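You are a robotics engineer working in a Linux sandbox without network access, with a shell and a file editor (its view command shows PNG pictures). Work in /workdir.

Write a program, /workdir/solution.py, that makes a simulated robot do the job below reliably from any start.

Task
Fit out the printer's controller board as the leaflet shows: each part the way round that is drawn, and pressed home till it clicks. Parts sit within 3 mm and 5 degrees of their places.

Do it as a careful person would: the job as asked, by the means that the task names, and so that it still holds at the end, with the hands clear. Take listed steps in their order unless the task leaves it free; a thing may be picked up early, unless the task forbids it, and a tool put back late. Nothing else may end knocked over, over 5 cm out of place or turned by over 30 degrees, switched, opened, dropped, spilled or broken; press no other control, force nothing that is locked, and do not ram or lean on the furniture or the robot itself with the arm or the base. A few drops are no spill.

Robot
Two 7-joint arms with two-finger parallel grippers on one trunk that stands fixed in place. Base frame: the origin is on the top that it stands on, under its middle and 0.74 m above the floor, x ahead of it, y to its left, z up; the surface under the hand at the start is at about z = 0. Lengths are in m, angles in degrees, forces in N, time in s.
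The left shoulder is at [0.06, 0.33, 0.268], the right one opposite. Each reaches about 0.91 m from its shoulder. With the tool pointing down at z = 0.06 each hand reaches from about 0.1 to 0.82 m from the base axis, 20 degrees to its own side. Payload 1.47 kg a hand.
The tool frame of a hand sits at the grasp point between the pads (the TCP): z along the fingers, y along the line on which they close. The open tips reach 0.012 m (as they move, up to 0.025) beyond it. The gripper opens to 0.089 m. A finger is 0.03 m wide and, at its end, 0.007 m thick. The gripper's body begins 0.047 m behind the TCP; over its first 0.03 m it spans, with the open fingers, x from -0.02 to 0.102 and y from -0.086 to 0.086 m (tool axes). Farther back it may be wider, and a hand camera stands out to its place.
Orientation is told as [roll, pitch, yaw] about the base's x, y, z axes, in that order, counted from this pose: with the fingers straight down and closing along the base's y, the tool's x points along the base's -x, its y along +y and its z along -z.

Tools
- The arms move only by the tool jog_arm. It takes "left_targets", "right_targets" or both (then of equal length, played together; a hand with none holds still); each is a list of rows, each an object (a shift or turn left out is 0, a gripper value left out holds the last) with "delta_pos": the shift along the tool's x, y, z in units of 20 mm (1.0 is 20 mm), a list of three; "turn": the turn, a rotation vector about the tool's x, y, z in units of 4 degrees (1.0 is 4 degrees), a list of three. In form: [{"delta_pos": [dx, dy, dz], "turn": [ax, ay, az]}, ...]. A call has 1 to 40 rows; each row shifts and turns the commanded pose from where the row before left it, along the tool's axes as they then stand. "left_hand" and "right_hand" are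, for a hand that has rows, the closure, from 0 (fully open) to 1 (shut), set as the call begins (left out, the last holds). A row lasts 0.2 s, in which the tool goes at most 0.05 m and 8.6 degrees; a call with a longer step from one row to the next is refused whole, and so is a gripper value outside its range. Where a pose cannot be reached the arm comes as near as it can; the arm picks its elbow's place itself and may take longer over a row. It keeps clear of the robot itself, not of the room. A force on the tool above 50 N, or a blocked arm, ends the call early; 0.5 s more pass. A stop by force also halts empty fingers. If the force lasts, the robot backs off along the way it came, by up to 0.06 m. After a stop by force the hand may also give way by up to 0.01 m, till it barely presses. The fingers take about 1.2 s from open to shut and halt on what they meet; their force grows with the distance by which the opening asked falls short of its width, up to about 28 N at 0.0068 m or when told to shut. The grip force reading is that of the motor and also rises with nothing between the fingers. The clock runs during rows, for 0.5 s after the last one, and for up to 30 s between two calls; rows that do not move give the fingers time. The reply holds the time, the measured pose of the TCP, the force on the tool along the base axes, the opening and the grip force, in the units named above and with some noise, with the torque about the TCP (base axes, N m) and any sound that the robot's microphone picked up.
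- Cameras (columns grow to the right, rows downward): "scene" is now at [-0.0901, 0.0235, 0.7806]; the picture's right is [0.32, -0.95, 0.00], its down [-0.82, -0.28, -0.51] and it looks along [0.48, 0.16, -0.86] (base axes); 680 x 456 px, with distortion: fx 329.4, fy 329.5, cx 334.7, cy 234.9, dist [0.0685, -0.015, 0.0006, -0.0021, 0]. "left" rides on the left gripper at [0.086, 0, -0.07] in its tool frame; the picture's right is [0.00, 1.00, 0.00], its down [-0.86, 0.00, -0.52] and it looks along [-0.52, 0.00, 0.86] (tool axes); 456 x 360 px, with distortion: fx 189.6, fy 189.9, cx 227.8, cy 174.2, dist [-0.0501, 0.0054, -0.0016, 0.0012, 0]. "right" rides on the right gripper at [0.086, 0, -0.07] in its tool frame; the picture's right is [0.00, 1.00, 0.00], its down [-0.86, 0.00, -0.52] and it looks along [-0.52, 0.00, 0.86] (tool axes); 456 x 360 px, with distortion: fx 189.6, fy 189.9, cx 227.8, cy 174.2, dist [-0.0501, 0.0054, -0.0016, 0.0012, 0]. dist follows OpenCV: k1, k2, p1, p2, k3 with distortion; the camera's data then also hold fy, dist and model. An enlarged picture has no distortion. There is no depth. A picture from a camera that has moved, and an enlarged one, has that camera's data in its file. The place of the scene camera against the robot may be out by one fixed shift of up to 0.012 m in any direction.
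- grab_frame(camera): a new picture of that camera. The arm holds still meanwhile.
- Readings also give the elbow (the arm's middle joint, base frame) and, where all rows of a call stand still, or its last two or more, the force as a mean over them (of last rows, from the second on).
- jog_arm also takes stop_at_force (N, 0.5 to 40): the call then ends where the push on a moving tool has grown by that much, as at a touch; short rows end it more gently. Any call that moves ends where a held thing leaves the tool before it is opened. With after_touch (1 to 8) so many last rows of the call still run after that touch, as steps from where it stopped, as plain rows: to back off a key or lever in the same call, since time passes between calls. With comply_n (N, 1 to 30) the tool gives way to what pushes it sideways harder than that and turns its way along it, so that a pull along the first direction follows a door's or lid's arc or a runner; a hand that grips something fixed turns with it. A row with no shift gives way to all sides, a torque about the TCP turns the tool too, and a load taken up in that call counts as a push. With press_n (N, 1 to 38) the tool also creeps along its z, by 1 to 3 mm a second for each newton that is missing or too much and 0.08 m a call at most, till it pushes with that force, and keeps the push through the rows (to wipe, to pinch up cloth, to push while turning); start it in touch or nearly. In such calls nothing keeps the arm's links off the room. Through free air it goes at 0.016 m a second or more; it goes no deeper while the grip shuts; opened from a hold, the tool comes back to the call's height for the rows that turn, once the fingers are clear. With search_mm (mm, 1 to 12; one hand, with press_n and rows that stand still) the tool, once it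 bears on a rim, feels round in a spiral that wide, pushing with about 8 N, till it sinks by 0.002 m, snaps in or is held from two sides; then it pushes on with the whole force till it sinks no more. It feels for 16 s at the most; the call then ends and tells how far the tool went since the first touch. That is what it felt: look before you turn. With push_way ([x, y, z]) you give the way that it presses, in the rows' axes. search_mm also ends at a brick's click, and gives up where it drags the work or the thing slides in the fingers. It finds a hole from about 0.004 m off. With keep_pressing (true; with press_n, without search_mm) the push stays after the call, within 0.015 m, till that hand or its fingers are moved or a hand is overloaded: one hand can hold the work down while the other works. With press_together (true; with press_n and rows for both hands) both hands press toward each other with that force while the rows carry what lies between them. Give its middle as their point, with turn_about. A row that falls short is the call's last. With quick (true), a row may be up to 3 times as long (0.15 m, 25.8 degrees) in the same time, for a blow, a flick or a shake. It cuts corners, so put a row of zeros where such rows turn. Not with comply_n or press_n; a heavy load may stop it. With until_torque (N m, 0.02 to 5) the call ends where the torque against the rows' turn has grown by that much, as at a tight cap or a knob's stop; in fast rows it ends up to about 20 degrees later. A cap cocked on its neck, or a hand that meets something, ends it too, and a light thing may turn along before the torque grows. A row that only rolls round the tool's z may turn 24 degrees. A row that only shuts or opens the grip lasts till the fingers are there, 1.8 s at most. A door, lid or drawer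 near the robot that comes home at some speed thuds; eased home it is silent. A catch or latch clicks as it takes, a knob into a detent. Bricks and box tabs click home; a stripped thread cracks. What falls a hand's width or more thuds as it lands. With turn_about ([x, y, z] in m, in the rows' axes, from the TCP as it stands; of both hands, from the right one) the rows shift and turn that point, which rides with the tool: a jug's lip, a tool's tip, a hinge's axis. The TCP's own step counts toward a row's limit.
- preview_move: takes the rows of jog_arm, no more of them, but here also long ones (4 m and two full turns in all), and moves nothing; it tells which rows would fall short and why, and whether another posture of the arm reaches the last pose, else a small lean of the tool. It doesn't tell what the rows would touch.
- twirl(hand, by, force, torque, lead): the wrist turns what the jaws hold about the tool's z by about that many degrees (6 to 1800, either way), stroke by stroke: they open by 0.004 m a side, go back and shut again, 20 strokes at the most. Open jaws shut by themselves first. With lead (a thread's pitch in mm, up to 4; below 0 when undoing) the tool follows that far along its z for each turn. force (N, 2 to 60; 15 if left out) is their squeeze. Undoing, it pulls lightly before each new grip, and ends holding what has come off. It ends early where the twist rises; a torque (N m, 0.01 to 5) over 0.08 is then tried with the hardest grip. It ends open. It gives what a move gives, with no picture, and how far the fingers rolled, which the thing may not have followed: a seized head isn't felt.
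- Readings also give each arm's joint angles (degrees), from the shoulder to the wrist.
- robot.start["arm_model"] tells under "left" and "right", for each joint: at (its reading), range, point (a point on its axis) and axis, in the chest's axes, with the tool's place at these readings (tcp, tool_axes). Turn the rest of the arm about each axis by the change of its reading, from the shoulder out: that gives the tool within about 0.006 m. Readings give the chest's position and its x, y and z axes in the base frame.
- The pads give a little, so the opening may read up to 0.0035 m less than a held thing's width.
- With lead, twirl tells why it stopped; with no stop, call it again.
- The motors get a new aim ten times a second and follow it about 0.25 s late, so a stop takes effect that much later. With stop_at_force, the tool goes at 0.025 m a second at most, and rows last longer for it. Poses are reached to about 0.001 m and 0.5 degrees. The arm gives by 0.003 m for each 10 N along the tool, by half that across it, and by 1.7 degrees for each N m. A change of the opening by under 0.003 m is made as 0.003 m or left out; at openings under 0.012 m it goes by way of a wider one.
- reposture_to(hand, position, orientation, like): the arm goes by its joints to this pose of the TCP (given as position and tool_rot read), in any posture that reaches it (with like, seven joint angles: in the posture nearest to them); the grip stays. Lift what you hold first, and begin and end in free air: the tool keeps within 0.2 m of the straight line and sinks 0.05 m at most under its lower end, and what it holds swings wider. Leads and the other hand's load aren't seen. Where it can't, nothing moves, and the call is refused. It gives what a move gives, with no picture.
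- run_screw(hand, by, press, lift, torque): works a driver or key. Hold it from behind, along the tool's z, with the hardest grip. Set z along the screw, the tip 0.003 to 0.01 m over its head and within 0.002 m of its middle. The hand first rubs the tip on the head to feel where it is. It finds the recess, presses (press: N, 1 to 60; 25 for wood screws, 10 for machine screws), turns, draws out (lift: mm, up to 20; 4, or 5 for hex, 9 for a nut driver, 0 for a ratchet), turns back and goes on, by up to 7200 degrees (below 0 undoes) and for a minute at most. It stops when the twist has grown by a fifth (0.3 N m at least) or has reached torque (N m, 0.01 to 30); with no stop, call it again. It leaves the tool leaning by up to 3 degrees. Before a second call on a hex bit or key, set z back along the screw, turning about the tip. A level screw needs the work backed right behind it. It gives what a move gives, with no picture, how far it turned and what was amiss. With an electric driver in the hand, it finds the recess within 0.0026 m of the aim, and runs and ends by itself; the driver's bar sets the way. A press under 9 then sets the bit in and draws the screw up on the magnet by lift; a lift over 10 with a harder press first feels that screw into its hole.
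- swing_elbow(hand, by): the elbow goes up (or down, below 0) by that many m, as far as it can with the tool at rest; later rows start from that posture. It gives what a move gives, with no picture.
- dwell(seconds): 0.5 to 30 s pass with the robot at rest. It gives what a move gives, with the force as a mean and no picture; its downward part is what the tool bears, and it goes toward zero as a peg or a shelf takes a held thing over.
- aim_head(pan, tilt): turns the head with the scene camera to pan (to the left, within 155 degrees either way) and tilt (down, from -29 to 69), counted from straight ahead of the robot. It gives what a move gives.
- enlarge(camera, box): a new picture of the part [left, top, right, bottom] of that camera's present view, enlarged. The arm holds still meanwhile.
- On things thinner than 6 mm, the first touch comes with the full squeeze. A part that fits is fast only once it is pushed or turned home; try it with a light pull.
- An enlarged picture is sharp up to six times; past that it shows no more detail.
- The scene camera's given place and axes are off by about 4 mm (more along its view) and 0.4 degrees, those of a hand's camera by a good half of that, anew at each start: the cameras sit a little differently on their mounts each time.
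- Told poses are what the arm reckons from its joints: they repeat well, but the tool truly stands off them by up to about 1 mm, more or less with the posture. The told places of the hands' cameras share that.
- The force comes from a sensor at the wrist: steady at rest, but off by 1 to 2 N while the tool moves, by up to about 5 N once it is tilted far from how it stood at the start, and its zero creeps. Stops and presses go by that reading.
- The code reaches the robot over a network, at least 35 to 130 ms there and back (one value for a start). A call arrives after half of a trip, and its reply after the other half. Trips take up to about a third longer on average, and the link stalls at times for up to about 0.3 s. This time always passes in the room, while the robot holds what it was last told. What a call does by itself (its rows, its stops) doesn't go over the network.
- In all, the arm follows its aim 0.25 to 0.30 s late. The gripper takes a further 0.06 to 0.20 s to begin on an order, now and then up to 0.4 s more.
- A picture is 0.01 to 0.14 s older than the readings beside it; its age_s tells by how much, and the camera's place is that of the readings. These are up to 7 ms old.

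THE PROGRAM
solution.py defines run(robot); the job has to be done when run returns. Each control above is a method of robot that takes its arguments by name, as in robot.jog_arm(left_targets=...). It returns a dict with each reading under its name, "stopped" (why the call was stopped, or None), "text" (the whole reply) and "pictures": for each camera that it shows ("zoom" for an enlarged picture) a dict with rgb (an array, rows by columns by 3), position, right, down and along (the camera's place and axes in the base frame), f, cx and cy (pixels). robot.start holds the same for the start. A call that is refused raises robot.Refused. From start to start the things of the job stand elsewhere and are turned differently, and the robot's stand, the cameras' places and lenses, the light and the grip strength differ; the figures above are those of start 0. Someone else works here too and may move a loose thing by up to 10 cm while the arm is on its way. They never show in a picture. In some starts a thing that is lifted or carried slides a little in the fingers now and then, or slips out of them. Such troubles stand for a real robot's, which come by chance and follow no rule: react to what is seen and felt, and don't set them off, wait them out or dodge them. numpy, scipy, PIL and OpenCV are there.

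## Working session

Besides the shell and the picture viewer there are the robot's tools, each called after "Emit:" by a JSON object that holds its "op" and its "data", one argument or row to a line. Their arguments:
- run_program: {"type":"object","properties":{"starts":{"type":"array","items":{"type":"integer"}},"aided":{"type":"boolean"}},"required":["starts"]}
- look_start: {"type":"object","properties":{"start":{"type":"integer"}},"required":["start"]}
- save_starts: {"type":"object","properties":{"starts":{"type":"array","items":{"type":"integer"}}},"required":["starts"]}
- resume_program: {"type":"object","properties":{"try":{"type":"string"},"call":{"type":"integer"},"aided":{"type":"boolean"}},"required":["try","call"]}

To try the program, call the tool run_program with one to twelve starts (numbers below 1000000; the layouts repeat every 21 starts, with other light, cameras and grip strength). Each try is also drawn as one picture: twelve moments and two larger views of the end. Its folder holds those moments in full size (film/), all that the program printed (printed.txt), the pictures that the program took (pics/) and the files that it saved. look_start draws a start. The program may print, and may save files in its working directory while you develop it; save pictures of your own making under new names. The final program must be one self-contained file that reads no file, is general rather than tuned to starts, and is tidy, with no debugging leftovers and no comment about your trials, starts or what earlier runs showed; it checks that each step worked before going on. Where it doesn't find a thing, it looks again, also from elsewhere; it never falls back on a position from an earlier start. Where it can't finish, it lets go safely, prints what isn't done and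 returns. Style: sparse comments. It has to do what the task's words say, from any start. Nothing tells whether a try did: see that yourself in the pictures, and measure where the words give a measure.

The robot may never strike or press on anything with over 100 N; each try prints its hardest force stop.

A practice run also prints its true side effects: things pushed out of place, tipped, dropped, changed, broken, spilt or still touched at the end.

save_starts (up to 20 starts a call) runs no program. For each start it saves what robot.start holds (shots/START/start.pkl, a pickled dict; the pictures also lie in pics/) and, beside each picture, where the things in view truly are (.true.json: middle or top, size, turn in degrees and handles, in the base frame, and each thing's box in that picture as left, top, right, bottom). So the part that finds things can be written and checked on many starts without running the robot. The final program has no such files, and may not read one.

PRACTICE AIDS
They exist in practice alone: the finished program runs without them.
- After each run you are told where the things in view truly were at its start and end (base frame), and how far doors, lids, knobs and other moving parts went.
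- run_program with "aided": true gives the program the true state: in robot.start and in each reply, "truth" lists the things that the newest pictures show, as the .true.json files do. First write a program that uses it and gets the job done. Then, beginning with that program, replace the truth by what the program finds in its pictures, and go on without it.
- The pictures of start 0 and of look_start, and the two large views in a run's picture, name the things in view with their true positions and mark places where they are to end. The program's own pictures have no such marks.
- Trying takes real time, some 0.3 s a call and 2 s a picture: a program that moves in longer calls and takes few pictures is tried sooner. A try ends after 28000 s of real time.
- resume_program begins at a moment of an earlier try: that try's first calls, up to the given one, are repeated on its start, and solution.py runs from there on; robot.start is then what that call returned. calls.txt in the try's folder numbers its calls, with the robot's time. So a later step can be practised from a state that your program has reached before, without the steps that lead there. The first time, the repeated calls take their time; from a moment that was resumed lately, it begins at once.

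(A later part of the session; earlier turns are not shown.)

```bash
cd /workdir && cat src/e_vision.py
```

```text
# ---------------------------------------------------------------- vision

def ramp(v, lo, hi):
    return np.clip((v - lo) / (hi - lo), 0, 1)


def tints_of(rgb):
    """How much each pixel speaks for each colour, from -1 to 1."""
    rgb = rgb.astype(np.float32)
    top, low = (functools.reduce(pick, cv2.split(rgb)) for pick in (np.maximum, np.minimum))
    plain = rgb[(top - low < 0.2 * top) & (top > 60)]
    grey = np.median(plain, 0) if len(plain) > 0.15 * top.size else np.full(3, 130, np.float32)
    rgb = rgb * (grey.mean() / grey)
    hue, sat, top = cv2.split(cv2.cvtColor(rgb, cv2.COLOR_RGB2HSV))
    vivid, light = ramp(sat * top / (top + 25), 0.08, 0.28), top / grey.mean()
    glare = ramp(light, 1.05, 1.15) * ramp(top, 190, 240) * (1 - vivid)
    out = [2 * vivid * ramp(180 - np.abs(np.abs(hue - h) - 180), 1.5 * w, 0.7 * w) - 1 + 0.9 * glare for h, w in HUES.values()]
    out.append(2 * ramp(light, 0.75, 0.45) * ramp(sat * top, 45, 22) - 1)
    bright = min(1.25, 250 / grey.mean())
    out.append((1 - vivid) * (ramp(light, 1.02, max(bright, 1.1)) + 0.9) - 0.9 - 0.8 * ramp(light, 0.6, 0.35))
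    out.append(0.6 * ramp(np.abs(np.log(light + 1e-3)), 0.12, 0.4) * (1 - vivid) - 0.8 * vivid)
    out.append(1.3 * ramp(sat, 0.04, 0.14) * ramp(np.abs(hue - 125), 60, 40) - 0.3 + 0.3 * glare)
    return np.array(out, np.float32)


class Picture:
    """A pinhole picture, with the things that may block the view in it."""

    def __init__(self, rgb, f, centre, T, blockers, balls):
        self.rgb, self.f, self.centre, self.T = rgb, f, np.array(centre, float), T
        self.blockers, self.balls = blockers, balls
        self.eye, self.size, self.cues = T[:3, 3], np.array(rgb.shape[1::-1]), None

    def of(self, *things):
        """The picture as a view of these things, which then do not count as blocking it."""
        others = {key: blocker for key, blocker in self.blockers.items() if key not in things}
        return Picture(self.rgb, self.f, self.centre, self.T, others, self.balls)

    def project(self, pts):
        c = (pts - self.eye) @ self.T[:3, :3]
        return c[..., :2] / np.maximum(c[..., 2:], 1e-3) * self.f + self.centre

    def ground(self, uv, z=0.0):
        ray = np.concatenate([(uv - self.centre) / self.f, np.ones_like(uv[..., :1])], -1) @ self.T[:3, :3].T
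        return self.eye + ray * (z - self.eye[2]) / np.minimum(ray[..., 2:], -1e-3)

    def pixel(self, point):
        """The size of a pixel at that point."""
        return max((point - self.eye) @ self.T[:3, 2], 0.02) / self.f

    def framed(self, pts, border=1):
        uv = self.project(pts)
        return ((uv > border) & (uv < self.size - 1 - border)).all(-1)

    def shows(self, pts, border=1):
        keep = self.framed(pts, border)
        if len(self.balls):
            to, way = self.balls[:, :3] - self.eye, unit(pts - self.eye)
            along = np.clip(way @ to.T, 0, norm(pts - self.eye)[:, None])
            keep &= ((to ** 2).sum(1) - 2 * along * (way @ to.T) + along ** 2 > self.balls[:, 3] ** 2).all(1)
        for shape, T in self.blockers.values():
            local = apply(inv(T), np.vstack([pts[keep], self.eye]))
            keep[keep] = ~shape.hides(local[:-1], local[-1])
        return keep

    def window(self, point, reach, pixel):
        """The surroundings of a point, at no finer a scale than the given pixel size."""
        half = 1.25 * reach / self.pixel(point) + 4
        lo = np.clip(self.project(point) - half, 0, self.size - 8).astype(int)
        hi = np.clip(self.project(point) + half, lo + 8, self.size).astype(int)
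        k = min(1.0, self.pixel(point) / pixel)
        k = max(k, 6 / (hi - lo).min())
        rgb = cv2.resize(self.rgb[lo[1]:hi[1], lo[0]:hi[0]], None, fx=k, fy=k, interpolation=cv2.INTER_AREA)
        ray = unit(point - self.eye)

        def off_line(p):
            return norm(p - self.eye - ray * np.clip((p - self.eye) @ ray, 0, norm(point - self.eye))[..., None])

        near = {key: (shape, T) for key, (shape, T) in self.blockers.items()
                if off_line(apply(T, shape.middle)) < shape.radius + reach}
        balls = self.balls[off_line(self.balls[:, :3]) < self.balls[:, 3] + reach]
        return Picture(rgb, self.f * k, (self.centre - lo + 0.5) * k - 0.5, self.T, near, balls)

    def evidence(self):
        """The colour maps, then maps of the edges that run in each of eight directions."""
        if self.cues is None:
            soft = cv2.GaussianBlur(self.rgb.astype(np.float32), (0, 0), 0.6)
            gx, gy = cv2.Sobel(soft, -1, 1, 0) / 8, cv2.Sobel(soft, -1, 0, 1) / 8
            level = 0.035 * cv2.blur(soft.max(2), (5, 5)) + 2.5
            edges = []
            for a in np.arange(8) * np.pi / 8:
                across, along = norm(gx * np.cos(a) + gy * np.sin(a)), norm(gy * np.cos(a) - gx * np.sin(a))
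                g = np.maximum(across - along, 0) / level
                edges.append(g * g / (1 + g * g))
            edges = [e - 0.7 * cv2.blur(e, (9, 9)) - 0.08 for e in edges]
            self.cues = np.pad(np.concatenate([tints_of(self.rgb), np.array(edges, np.float32)]), ((0, 0), (1, 1), (1, 1)))
        return self.cues

    def blank(self, level):
        """Wipes the evidence wherever the view of the plane at that height is blocked."""
        cells = np.maximum(self.size // 3, 1)
        uv = (grid(np.arange(cells[1]), np.arange(cells[0]))[:, ::-1] + 0.5) * self.size / cells - 0.5
        clear = np.float32(self.shows(self.ground(uv, level), -1)).reshape(cells[::-1])
        self.evidence()[:, 1:-1, 1:-1] *= cv2.resize(clear, self.rgb.shape[1::-1])

    def outline(self, shape, T):
        """The visible edge points of a shape, where they fall in the picture, and the normals there."""
        pts, way = shape.outline(apply(inv(T), self.eye))
        pts, way = apply(T, pts), way @ T[:3, :3].T
        uv = self.project(pts)
        run = (self.project(pts + way * 1e-4) - uv) / 1e-4 * self.pixel(apply(T, shape.middle))
        return pts, uv, unit(run)[:, ::-1] * (1, -1), np.minimum(norm(run), 1)


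def samples(pic, shape, T):
    """Points of the shape that face the camera, the map of evidence that each is read from, and their weights."""
    pts, _, normal, length = pic.outline(shape, T)
    spots, area, colour = shape.surface(apply(inv(T), pic.eye))
    way = np.round(np.arctan2(normal[:, 1], normal[:, 0]) / np.pi * 8).astype(int) % 8 + len(COLOURS)
    weight = np.r_[length * shape.step / shape.radius / 6, area / shape.radius ** 2 / 1.5]
    return np.vstack([pts, apply(T, spots)]), np.r_[way, colour], weight


def read(pic, pts, layer, shifts=np.zeros((1, 3))):
    R = pic.T[:3, :3].astype(np.float32)
    c = (np.float32(pts - pic.eye) @ R).T[:, None] + (np.float32(shifts) @ R).T[:, :, None]
    u, v = (np.clip(c[i] / np.maximum(c[2], 1e-3) * pic.f + (pic.centre[i] + 1.5), 0, pic.size[i] + 1).astype(np.int32)
            for i in (0, 1))
    cues = pic.evidence()
    return cues.take((np.int32(layer) * cues.shape[1] + v) * cues.shape[2] + u)


def rate(pic, shape, T):
    """How well the picture bears out the shape at T, and how much of it is in view."""
    pts, layer, weight = samples(pic, shape, T)
    clear = pic.shows(pts)
    return read(pic, pts[clear], layer[clear])[0] @ weight[clear], weight[clear].sum() / (weight.sum() + 1e-9)


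def slide(pic, shape, T, shifts):
    """The best rating of the shape among the shifts, and the pose; a few points sift out the hopeless ones first."""
    pts, layer, weight = samples(pic, shape, T)
    for count, keep in ((40, len(shifts) // 5), (160, 30)):
        if len(shifts) > 150:
            few = np.searchsorted(np.cumsum(weight), spaced(0, weight.sum(), weight.sum() / count))
            shifts = shifts[np.argpartition(-read(pic, pts[few], layer[few], shifts).sum(1), keep)[:keep]]
    marks = read(pic, pts, layer, shifts) @ weight
    return marks.max(), shifted(T, shifts[marks.argmax()])


def fit(views, T, spread, slack, prior=None):
    """Pulls a shape's edges onto those in the pictures, from up to slack away; views are (picture, shape).

    spread is a 6 x n basis of the likely errors of the prior pose: shifts and turns about the shape's middle.
    Returns the pose and the share of the visible edges that were found.
    """
    prior = T if prior is None else prior
    pivot, found = views[0][1].middle, 0.0
    for shrink in (1, 1, 0.7, 0.5, 0.35, 0.25, 0.25):
        mid = apply(T, pivot)
        rows, misses, weights, hits = [], [], [], []
        for pic, shape in views:
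            pts, uv, normal, length = pic.outline(shape, T)
            keep = pic.shows(pts) & (length > 0.3)
            if keep.sum() < 8:
                continue
            pts, uv, normal = pts[keep], uv[keep], normal[keep]
            depth = (pts - pic.eye) @ pic.T[:3, 2]
            width = max(slack * shrink / pic.pixel(mid), 1.0)
            miss, trust = nearest_edges(pic, uv, normal, width)
            pull = np.c_[normal, -((uv - pic.centre) * normal).sum(1) / pic.f] @ pic.T[:3, :3].T
            rows.append(np.c_[pull, np.cross(pts - mid, pull)] @ spread)
            misses.append(miss * depth / pic.f)
            noise = np.hypot(0.25 * MM, 0.8 * pic.pixel(mid))
            weights.append(trust / (1 + (miss / width * 1.5) ** 2) ** 2 / noise ** 2)
            hits.append((trust > 0.3) & (np.abs(miss) < max(1.0, 0.3 * MM / pic.pixel(mid))))
        if not rows:
            break
        J, miss, w = np.vstack(rows), np.concatenate(misses), np.concatenate(weights)
        off = np.r_[mid - apply(prior, pivot), Rotation.from_matrix(T[:3, :3] @ prior[:3, :3].T).as_rotvec()]
        step = spread @ np.linalg.solve((J.T * w) @ J + np.eye(J.shape[1]), (J.T * w) @ miss - np.linalg.pinv(spread) @ off)
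        R = Rotation.from_rotvec(step[3:]).as_matrix()
        T = pose(R, mid + step[:3] - R @ mid) @ T
        found = np.concatenate(hits).mean()
    return T, found


def nearest_edges(pic, uv, normal, width):
    """For each point, how far along its normal the likeliest edge lies (pixels), and how clear that is."""
    t = np.arange(-np.ceil(2 * width) - 2, np.ceil(2 * width) + 2.1, 0.5)
    strip = 0
    for aside in (-1, 0, 1):
        at = np.float32((uv + aside * normal[:, ::-1] * (1, -1))[:, None] + t[:, None] * normal[:, None])
        strip = strip + cv2.remap(pic.rgb, at, None, cv2.INTER_LINEAR, borderMode=cv2.BORDER_REPLICATE) / np.float32(3)
    g = norm(strip[:, 3:] - strip[:, :-3]) / (0.06 * (strip[:, 3:] + strip[:, :-3]).max(2) + 6)
    t = (t[3:] + t[:-3])[1:-1] / 2
    before, peak, after = g[:, :-2], g[:, 1:-1], g[:, 2:]
    clear = peak ** 2 / (1 + peak ** 2) * (peak >= before) * (peak > after)
    pick = np.arange(len(uv)), np.argmax(clear * peak ** 0.3 * np.exp(-0.5 * (t / width) ** 2), 1)
    fine = 0.25 * (after - before)[pick] / np.maximum((2 * peak - before - after)[pick], 1e-6)
    return t[pick[1]] + np.clip(fine, -0.25, 0.25), clear[pick]


def doubt(shift, turn, R=np.eye(3)):
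    """A basis for fit: likely shifts (mm) along and turns (degrees) about the axes R."""
    S = np.kron(np.eye(2), R) * np.r_[np.multiply(shift, MM), np.radians(turn)]
    return S[:, norm(S.T) > 0]


def shortlist(pic, shape, guesses, shifts, keep):
    """The best few distinct poses among the guesses and their shifts."""
    mid = apply(guesses[0], shape.middle)
    view = pic.window(mid, shape.radius + norm(shifts).max(), 0.75 * shape.step)
    view.blank(mid[2])
    best = []
    for _, T in sorted((slide(view, shape, T, shifts) for T in guesses), key=lambda t: -t[0]):
        if len(best) < keep and all(angle(T, S) > 15 or gap(T, S) > shape.radius / 2 for S in best):
            best.append(T)
    return best


def refine(pic, shape, T, spread):
    """The pose fitted to the picture: (rating, pose, share seen)."""
    view = pic.window(apply(T, shape.middle), shape.radius + 3 * shape.step, 0.3 * shape.step)
    T = fit([(view, shape)], T, spread, shape.step)[0]
    mark, seen = rate(view, shape, T)
    return mark, T, seen


def spun(T, shape, yaws):
    """The pose turned about the upright through the shape's middle."""
    mid = apply(T, shape.middle)
    return pose(rot(2, np.array(yaws, float)), mid) @ shifted(T, -mid)


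def stitch(pics):
    """One picture from tiles that were taken from one place."""
    f = min(p.f for p in pics)
    lo = np.min([-p.centre * f / p.f for p in pics], 0)
    hi = np.max([(p.size - 1 - p.centre) * f / p.f for p in pics], 0)
    rgb = np.zeros((*(hi - lo).astype(int)[::-1], 3), np.uint8)
    rgb[:] = np.median(pics[len(pics) // 2].rgb, (0, 1))
    for p in pics:
        k = f / p.f
        cv2.warpAffine(p.rgb, np.c_[k * np.eye(2), -k * p.centre - lo], rgb.shape[1::-1], rgb, borderMode=cv2.BORDER_TRANSPARENT)
    return Picture(rgb, f, -lo, pics[0].T, pics[0].blockers, pics[0].balls)


def disc_of_shifts(radius, step):
    n = max(0, np.ceil(radius / step))
    shifts = grid(*[np.arange(-n, n + 1) * step] * 2, [0])
    return shifts[norm(shifts) < max(radius, 0) + 0.7 * step]


def turned(kind, at, rests, step):
    """All the ways in which a thing may lie at a place, told apart to about that step."""
    turn = 360 / kind.turns if all(rest[2, 2] > 0.9 for rest in rests) else 360
    yaws = np.linspace(0, turn, int(turn / np.degrees(1.8 * step / kind.shape.radius)) + 1, endpoint=False)
    return np.concatenate([flat(at[0], at[1], yaws, at[2]) @ rest for rest in rests])


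def locate(pic, kind, at, radius, rests, keep=4):
    """Searches the table around a place for a thing of this kind: (rating, pose, share seen)."""
    shape = kind.shape
    step = max(0.9 * shape.rough.step, 1.2 * pic.pixel(at))
    starts = shortlist(pic, shape.rough, turned(kind, at, rests, step), disc_of_shifts(radius, step), keep)
    if shape.rough is not shape:
        near = disc_of_shifts(1.2 * step, 0.9 * shape.step)
        starts = [shortlist(pic, shape, spun(T, shape, (-5, -2.5, 0, 2.5, 5)), near, 1)[0] for T in starts]
    spread = doubt((5, 5, 0.5 + pic.pixel(at) / MM), (0.5, 0.5, 10))
    return max((refine(pic, shape, T, spread) for T in starts), key=lambda t: t[0])


def sweep(pic, kind, at, radius):
    """Searches a wide stretch of the table for one of the large things: (rating, pose, share seen)."""
    rough = kind.shape.rough
    shifts = grid(*[spaced(-0.17, 0.17, rough.step)] * 2, [0])
    tiles = [p for p in disc_of_shifts(radius - 0.15, 0.33) + at if pic.framed(p, -0.2 / pic.pixel(p))]
    found = [T for p in tiles for T in shortlist(pic, rough, turned(kind, p, kind.usual, rough.step), shifts, 2)]
    found.sort(key=lambda T: -refine(pic, rough, T, doubt((5, 5, 2), (0, 0, 10)))[0])
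    return max((locate(pic, kind, apply(T, rough.middle) * (1, 1, 0), 0.06, kind.usual, 2) for T in found[:3]),
               key=lambda t: t[0], default=(0, None, 0))


def hints(pic, kind, at, radius):
    """Places on the table, near the given one, where the picture has the colour of this part; the best first."""
    size = np.prod(np.sort(kind.shape.hi - kind.shape.lo)[1:]) ** 0.5
    cell = size / 12
    side = np.arange(-radius - size, radius + size, cell)
    cells = (grid(side, side, [0.036 if kind.colour == 'white' else 0.008]) + at).reshape(len(side), len(side), 3)
    small = pic.window(at, 2 * (radius + size), cell)
    plan = cv2.remap(small.rgb, np.float32(small.project(cells)), None, cv2.INTER_LINEAR, borderMode=cv2.BORDER_REPLICATE)
    tints = ramp(tints_of(plan), -0.1, 1) if kind.colour != 'white' else tints_of(plan) / 2 + 0.5
    if kind.colour == 'white':
        light = np.log(plan.max(2) + np.float32(10))
        speck = cv2.morphologyEx(light, cv2.MORPH_CLOSE, cv2.getStructuringElement(cv2.MORPH_ELLIPSE, (7, 7))) - light
        strength = cv2.GaussianBlur(speck, (0, 0), 1) - 2 * cv2.blur(speck, (25, 25))
    else:
        tint = tints[COLOURS.index(kind.colour)]
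        strength = cv2.GaussianBlur(tint, (0, 0), 3) - cv2.GaussianBlur(tint, (0, 0), 12)
    strength *= ramp(cv2.blur(1 - tints[:len(HUES) + 1].max(0), (37, 37)), 0.25, 0.6)
    top = (strength == cv2.dilate(strength, np.ones((9, 9)))) & (strength > 0.03)
    places = cells[top][np.argsort(-strength[top])]
    places = places[pic.shows(places) & (norm((places - at)[:, :2]) < radius + cell)]
    return places * (1, 1, 0) + at[2] * Z
```

```bash
cd /workdir && cat src/f_space.py src/g_rig.py
```

```text
# ---------------------------------------------------------------- clearance

# Balls (x, y, z, radius) that cover each link of the left arm, in the link's axes; the right arm is its mirror image.
LINKS = {1: [(0, 0, 0, 58), (0, -60, 0, 62), (0, -50, 65, 60), (0, -15, 135, 58)],
         2: [(0, 0, 195, 52), (25, 0, 250, 54), (52, 0, 293, 52)],
         3: [(0, 45, 0, 50), (0, 88, 0, 50), (-35, 90, 50, 50), (-70, 72, 100, 52), (-77, 20, 122, 54)],
         4: [(0, 0, -160, 46), (0, 25, -105, 50), (0, 52, -50, 44), (0, 50, 0, 46)],
         5: [(0, 0, 0, 46), (-40, 0, 0, 48), (-76, 0, 0, 48), (-76, 0, 50, 46)]}
BODY = [(0, 0, -150, 48), *[(2, y, z, 36) for y in (-22, 22) for z in (-118, -90)],
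        *[(4, y, -66, 28) for y in (-28, 0, 28)], *[(-44, -5, z, 22) for z in (-90, -112)],
        (94, 0, -81, 27), (66, 0, -102, 15), (45, 0, -122, 15)]
COLUMN = [(0, 0, z, r) for z, r in ((-255, 66), (-215, 60), (-170, 58), (-120, 58), (-65, 60))]
MAST = [(0, 0, 15, 62), *[(x, 0, 85, 45) for x in (-90, -30, 0, 50)], *[(-100, 0, z, 45) for z in range(150, 800, 60)]]
PARK = np.array([20, -12, 0, 40, 0, 150, 0.0])


def hand_balls(width):
    """Balls that cover the hand: the small ones are its fingers."""
    tip, half = tip_reach(width) / MM, width / MM / 2
    side = [(x, half + 3.4, tip - z, 3.6) for x in np.linspace(-12.4, 12.4, 6) for z in (3.5, 8.5)]
    side += [(x, half + 3.4, tip - z, 3.8) for x in (-12.4, 12.4) for z in (14, 20, 26, 32)]
    side += [(x, half + y, tip - 1.2, 1.2) for x in (-14.3, 14.3) for y in (1.2, 5.6)]
    side += [(x, half + 7.5, tip - z, 7) for x in (-4, 4) for z in (15.5, 24, 32)]
    side += [(x, y, z, 12) for x in (-6, 6) for y, z in ((half + 11, tip - 44), (half + 27, tip - 53), (half + 41, tip - 64))]
    side = np.array(side)
    return np.vstack([BODY, side, side * (1, -1, 1, 1)]) * MM


def place(T, balls):
    at = apply(T, balls[:, :3])
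    return np.concatenate([at, np.broadcast_to(balls[:, 3:], at.shape[:-1] + (1,))], -1)


def arm_balls(hand, q):
    F, mirror = frames(hand, q), np.array([1, -SIGN[hand][0], 1, 1]) * MM
    return np.concatenate([place(F[i], balls * mirror) for i, balls in LINKS.items()], -2)


def column_balls(hand):
    return place(pose(p=SHOULDER[hand]), np.array(COLUMN) * MM)


def load_balls(shape):
    half = (shape.hi - shape.lo) / 2
    if shape.radius < 0.05:
        return np.array([[*shape.middle, shape.radius]])
    spots = grid(spaced(-half[0], half[0], 0.02), spaced(-half[1], half[1], 0.02), [0]) + shape.middle
    return np.c_[spots, np.full(len(spots), 0.016)]


def boxes_of(thing):
    """The boxes (pose, low corner, high corner) that an arm must stay out of."""
    shape, T = thing.shape, thing.T
    if thing.kind is LEAFLET:
        return [(T, (-0.22, 0, -0.3), (0.22, 0.305, 0.006)), (T @ inv(LEAFLET.usual[0]), (-0.26, 0.16, 0), (0.26, 0.6, 0.32))]
    if thing.kind.large:
        return [(T, lo, hi) for lo, hi in shape.bounds if (hi - lo).min() > MM]
    return [(T, shape.lo, shape.hi)]


def apart(a, b):
    """The least gap between two sets of balls."""
    d = norm(a[..., :, None, :3] - b[..., None, :, :3]) - a[..., :, None, 3] - b[..., None, :, 3]
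    return d.min((-1, -2))


class Space:
    """What one arm has to keep clear of: the table, the things, the robot, and all beyond the known work area."""

    def __init__(self, hand, things, balls, area):
        self.hand, self.column = hand, column_balls(hand)
        self.balls = np.vstack([np.array(MAST) * MM, balls])
        boxes = [b for thing in things for b in boxes_of(thing)] or [(np.eye(4), -Z, -Z)]
        self.boxes = inv(np.array([T @ pose(p=np.add(lo, hi) / 2) for T, lo, hi in boxes]))
        self.half = np.array([np.subtract(hi, lo) / 2 for _, lo, hi in boxes])
        self.sides = rot(2, np.arange(0, 360, 15.0))[:, :, 0]
        self.fence = (np.array(area) @ self.sides.T).max(0) + 0.24

    def room(self, balls, table=True):
        """How much room the balls have, up to about 0.1 m."""
        p, r = balls[..., :3], balls[..., 3]
        spots = p.reshape(-1, 3)
        mid, reach = (spots.min(0) + spots.max(0)) / 2, norm(np.ptp(spots, axis=0)) / 2 + r.max() + 0.1
        d = np.minimum((self.fence - p @ self.sides.T).min(-1), p[..., 2] if table else 1.0)
        near = norm(np.maximum(np.abs(self.boxes[:, :3, :3] @ mid + self.boxes[:, :3, 3]) - self.half, 0)) < reach
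        if near.any():
            local = (p @ self.boxes[near, :3, :3].reshape(-1, 3).T).reshape(*r.shape, -1, 3) + self.boxes[near, :3, 3]
            d = np.minimum(d, norm(np.maximum(np.abs(local) - self.half[near], 0)).min(-1))
        near = self.balls[norm(self.balls[:, :3] - mid) - self.balls[:, 3] < reach]
        return np.minimum((d - r).min(-1), apart(balls, near) if len(near) else 1.0)

    def hand_room(self, T, width, table=True):
        balls = hand_balls(width)
        balls[:, 3] += np.where(balls[:, 3] > 0.01, 4 * MM, 0)
        balls = place(T, balls)
        return np.minimum(self.room(balls, table), apart(balls, self.column) - 5 * MM)

    def arm_room(self, q, extra):
        """The room of the links, and of the hand (extra: its balls) against its own arm."""
        links, hand = arm_balls(self.hand, q), place(forward(self.hand, q), extra)
        own = np.minimum(apart(links[..., 12:, :], self.column), apart(links[..., 14:, :], links[..., :4, :]))
        return np.min([self.room(links) - 0.015, own - 0.01, apart(hand, links[..., :13, :]) - 0.01], 0)

    def stance(self, path, near, width):
        """The easiest clear postures along tool poses, leaning to those near a given one; None if there are none."""
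        qs = postures(self.hand, path[0], margin=9)
        if not len(qs):
            return None
        qs = qs[np.argsort(strain(self.hand, qs) + norm(qs - near) / 250)]
        body = hand_balls(width)[:len(BODY)]
        for some in np.array_split(qs, len(qs) // 24 + 1):
            for q in some[self.arm_room(some, body) > 0.004][::4]:
                along = follow(self.hand, q, path)
                if along is not None and self.arm_room(along, body).min() > 0:
                    return along
        return None

    def route(self, start, goal, balls, rng):
        """Postures to pass, in straight joint moves, on a clear way from one to the other; None if none is found."""
        def room(q):
            hand = place(forward(self.hand, q), balls)
            high = (hand[..., 2] - hand[..., 3]).min(-1) - 0.05
            return np.min([self.arm_room(q, balls) + 0.02, self.room(hand), apart(hand, self.column), high], 0)

        def free(a, b):
            f = np.linspace(0, 1, int(np.abs(b - a).max() / 3) + 2)[:, None]
            qs = a + f * (b - a)
            need = np.minimum(0.03, np.min([ends[i] + np.abs(qs - q).max(1) / 3000 for i, q in enumerate((start, goal))], 0))
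            return all((room(qs[i::4]) > need[i::4]).all() for i in range(min(4, len(qs))))

        ends = np.minimum(room(np.array([start, goal])), 0.03) - 0.004
        if free(start, goal):
            return [goal]
        mix = rng.random((300, 2)) ** (1, 1.5)
        vias = start + mix[:, :1] * (goal - start)
        vias[:, [1, 3, 5]] += mix[:, 1:] * (PARK - vias)[:, [1, 3, 5]]
        vias = np.clip(vias + rng.normal(0, 40, vias.shape) * rng.random((len(vias), 1)), LOW + 12, HIGH - 12)
        vias = vias[np.argsort(norm(vias - start) + norm(vias - goal))]
        outward, inward = [], []
        for via in vias[room(vias) > 0.04][:80]:
            away, back = free(start, via), free(via, goal)
            if away and back:
                return [via, goal]
            outward += [via] * away
            inward += [via] * back
        return next(([a, b, goal] for a in outward[:10] for b in inward[:10] if free(a, b)), None)


def strain(hand, q):
    """How awkward postures are: near the joints' stops, with a low or swung elbow, or close to a singular one."""
    F = np.array(frames(hand, q))
    axes = np.array([F[i, :, :3, 1 if i % 2 else 2] for i in range(7)])
    J = np.concatenate([np.cross(axes, F[7, :, :3, 3] - F[:7, :, :3, 3]) / 0.3, axes], -1).transpose(1, 2, 0)
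    ease = np.linalg.svd(J, compute_uv=False)[:, -1]
    stops = (((2 * q - LOW - HIGH) / (HIGH - LOW)) ** 8).sum(1)
    return 2 * stops + 0.15 / (ease + 0.02) + 6 * (0.57 - F[3, :, 2, 3]) + (q[:, 2] / 100) ** 2


# ---------------------------------------------------------------- the robot

class Trouble(Exception):
    """A step did not go as planned."""


def camera_pose(data):
    return pose(Rotation.from_matrix(np.transpose([data['right'], data['down'], data['along']])).as_matrix(), data['position'])


class Arm:
    """One arm with its hand and camera; load is the thing that it holds, at the pose held in the tool's frame."""

    def __init__(self, rig, hand):
        self.rig, self.hand, self.load, self.held = rig, hand, None, None
        self.mount = inv(self.tool) @ camera_pose(rig.read['pictures'][hand])

    def reading(self, name):
        return np.array(self.rig.read[f'{self.hand}_{name}'], float)

    @property
    def tool(self):
        return pose(Rotation.from_euler('xyz', self.reading('tool_rot'), degrees=True).as_matrix() @ DOWN, self.reading('position'))

    @property
    def q(self):
        return self.reading('joint angles')

    @property
    def width(self):
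        return float(self.reading('width'))

    @property
    def other(self):
        return next(arm for arm in self.rig.arms if arm is not self)

    def balls(self):
        """Balls that cover the hand and its load, in the tool's frame."""
        load = [place(self.held, load_balls(self.load.shape))] if self.load else []
        return np.vstack([hand_balls(self.width), *load])

    def space(self, *ignored, other=None):
        """The room of this arm, without the given things, and with the other arm in the given posture or else parked."""
        mate = self.other.hand
        q = PARK if other is None else other
        balls = np.vstack([column_balls(mate), arm_balls(mate, q), place(forward(mate, q), hand_balls(self.other.width)[::2])])
        things = [t for t in self.rig.things if t not in (*ignored, self.load, self.other.load)]
        return Space(self.hand, things, balls, self.rig.area())

    def call(self, tool, **args):
        reply = self.rig.call(tool, **args)
        if self.load:
            self.load.T = self.tool @ self.held
        return reply

    def jog(self, path=(), still=2, width=None, **options):
        """Runs the tool through the poses; returns why it stopped early, if it did."""
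        steps = [inv(a) @ b for a, b in zip([self.tool, *path], path)]
        rows = [{'delta_pos': (T[:3, 3] / 0.02).tolist(),
                 'turn': (Rotation.from_matrix(T[:3, :3]).as_rotvec(degrees=True) / 4).tolist()} for T in steps]
        if width is not None:
            options[f'{self.hand}_hand'] = float(np.clip(1 - width / OPEN, 0, 1))
        return self.call('jog_arm', **{f'{self.hand}_targets': rows + [{}] * still}, **options)['stopped']

    def move(self, T, step=0.02, **options):
        n = int(np.clip(np.ceil(max(gap(self.tool, T) / step, angle(self.tool, T) / 6)), 1, 37))
        return self.jog(between(self.tool, T, np.arange(1, n + 1) / n), **options)

    def go(self, T, tolerance=1.0, **options):
        """A straight move through free air, corrected till the tool is within tolerance (mm) of the pose."""
        for _ in range(4):
            stopped = self.move(T, **options)
            if stopped:
                raise Trouble(stopped)
            if gap(self.tool, T) < tolerance * MM and angle(self.tool, T) < 0.3 + 0.5 * tolerance:
                return
        if gap(self.tool, T) > 3 * MM:
            raise Trouble('a pose is out of reach')

    def grip(self, width):
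        self.jog(still=3 + int(abs(width - self.width) / 0.014), width=width)

    def reposture(self, q):
        """A straight move of the joints, in legs over which the tool stays near a straight line."""
        start = self.q
        for legs in range(1, 9):
            stops = np.linspace(start, q, legs + 1)
            paths = forward(self.hand, np.linspace(stops[:-1], stops[1:], 9))[..., :3, 3]
            if norm(paths - np.linspace(paths[0], paths[-1], 9)).max() < 0.12 and \
                    (np.minimum(paths[0], paths[-1]) - paths)[..., 2].max() < 0.03:
                break
        for stop in stops[1:]:
            T = forward(self.hand, stop)
            turn = Rotation.from_matrix(T[:3, :3] @ DOWN).as_euler('xyz', degrees=True)
            reply = self.call('reposture_to', hand=self.hand, position=T[:3, 3].tolist(), orientation=turn.tolist(),
                              like=stop.tolist())
            note('rep', self.hand[0], stop, 'off', np.abs(self.q - stop).max(), v=2)  #D
            if reply['stopped']:
                raise Trouble(reply['stopped'])
            if np.abs(self.q - stop).max() > 25:
                raise Trouble('the arm took another posture')

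    def travel(self, q):
        """Goes to a posture by a clear way; the other arm parks first if it is empty and near."""
        mate = self.other
        if not mate.load and not mate.parked():
            there = np.vstack([arm_balls(self.hand, q), place(forward(self.hand, q), self.balls())])
            near = apart(there, np.vstack([arm_balls(mate.hand, mate.q), place(mate.tool, mate.balls())])) < 0.13
            if near or not self.route(q):
                mate.park()
        way = self.route(q)
        if not way:
            raise Trouble('no clear way')
        for via in way:
            self.reposture(via)

    def route(self, q):
        balls = self.balls()
        tips = [[x, 0, 0.012, self.width / 2 + 0.016] for x in (-0.006, 0.006)]
        return self.space(other=self.other.q).route(self.q, q, np.vstack([balls[balls[:, 3] > 0.01], tips]), self.rig.rng)

    def parked(self):
        return np.abs(self.q - PARK)[:6].max() < 15

    def park(self):
        if not self.parked():
            way = self.route(np.r_[PARK[:6], np.clip(self.q[6], -120, 120)])
            if not way:
                raise Trouble('no clear way to park')
            for via in way:
                self.reposture(via)

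    def look(self, point, reach):
        return self.rig.look(self.hand, self.tool @ self.mount, point, reach)

    def calibrate(self):
        """Finds where the camera sits on the hand, from the edges of the fingers."""
        views = []
        for width in (0.06, 0.02):
            self.grip(width)
            pic = self.look(apply(self.tool, 0.01 * Z), width / 2 + 0.024).of(self)
            views.append((pic, fingers(round(self.width, 4))))
        pic, shape = views[1]
        shifts = grid(*[np.arange(-4, 4.1, 0.8) * MM] * 2, [0]) @ pic.T[:3, :3].T
        T = slide(pic.window(apply(self.tool, shape.middle), 0.05, 0.5 * MM), shape, self.tool, shifts)[1]
        for slack in (2.0, 0.8):
            T, found = fit(views, T, doubt((3, 3, 3), (0.25, 0.25, 0.25)), slack * MM, self.tool)
        self.mount = inv(T) @ self.tool @ self.mount
        note('mount', self.hand, diff(self.tool, T), found)  #D
        show('mount', [(p, s, T) for p, s in views])  #D


class Rig:
    """The robot, and what is known of the things around it."""

    def __init__(self, robot):
        self.robot, self.read, self.things = robot, dict(robot.start), []
        self.lenses, self.rng = dict(robot.start['pictures']), np.random.default_rng(0)
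        self.arms = [Arm(self, hand) for hand in HANDS]
        self.bare, self.unrest = np.zeros((0, 3)), 0.0
        self.seen = [*SHOULDER.values(), *(arm.tool[:3, 3] for arm in self.arms)]

    def call(self, tool, **args):
        try:
            reply = getattr(self.robot, tool)(**args)
        except self.robot.Refused as refusal:
            raise Trouble(f'{tool} was refused: {refusal}')
        self.read.update(reply)
        trace(self, tool, args, reply)  #D
        return reply

    def all(self, kind):
        return [thing for thing in self.things if thing.kind is kind]

    def area(self):
        return self.seen + [thing.middle for thing in self.things if thing.kind is not LEAFLET]

    def zoom(self, camera, box, T=None):
        data = self.call('enlarge', camera=camera, box=[int(v) for v in box])['pictures']['zoom']
        blockers = {thing: (thing.shape, thing.T) for thing in self.things}
        balls = [np.array(MAST[:5]) * MM]
        for arm in self.arms:
            blockers[arm] = fingers(round(arm.width, 4)), arm.tool
            hand = hand_balls(arm.width)[len(BODY) if arm.hand == camera else 0:]
            balls += [column_balls(arm.hand), place(arm.tool, hand[hand[:, 3] > 0.01])]
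            balls += [arm_balls(arm.hand, arm.q)[:12 if arm.hand == camera else None]]
        return Picture(np.ascontiguousarray(data['rgb']), data['f'], (data['cx'], data['cy']),
                       camera_pose(data) if T is None else T, blockers, np.vstack(balls))

    def look(self, camera, T, point, reach):
        """An enlarged picture of all within reach of a point, from the camera at T."""
        lens = self.lenses[camera]
        size = np.array(lens['rgb'].shape[1::-1])
        c = apply(inv(T), point)
        uv = c[:2] / max(c[2], 0.02)
        half = size * np.clip(reach / max(c[2], 0.02) * lens['f'] / size[1], 1 / 12, 0.49)
        centre = np.clip(uv * (1 + lens['dist'][0] * min(uv @ uv, 2)) * lens['f'] + (lens['cx'], lens['cy']), half, size - half)
        return self.zoom(camera, np.r_[centre - half, centre + half], T)

    def overview(self, pan, tilt):
        """The whole view of the head's camera, enlarged three times."""
        self.call('aim_head', pan=pan, tilt=tilt)
        size = np.array(self.lenses['scene']['rgb'].shape[1::-1])
        tiles = grid(range(3), range(3)) * size * 0.325
        return stitch([self.zoom('scene', np.r_[corner, corner + size * 0.35]) for corner in tiles])
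```

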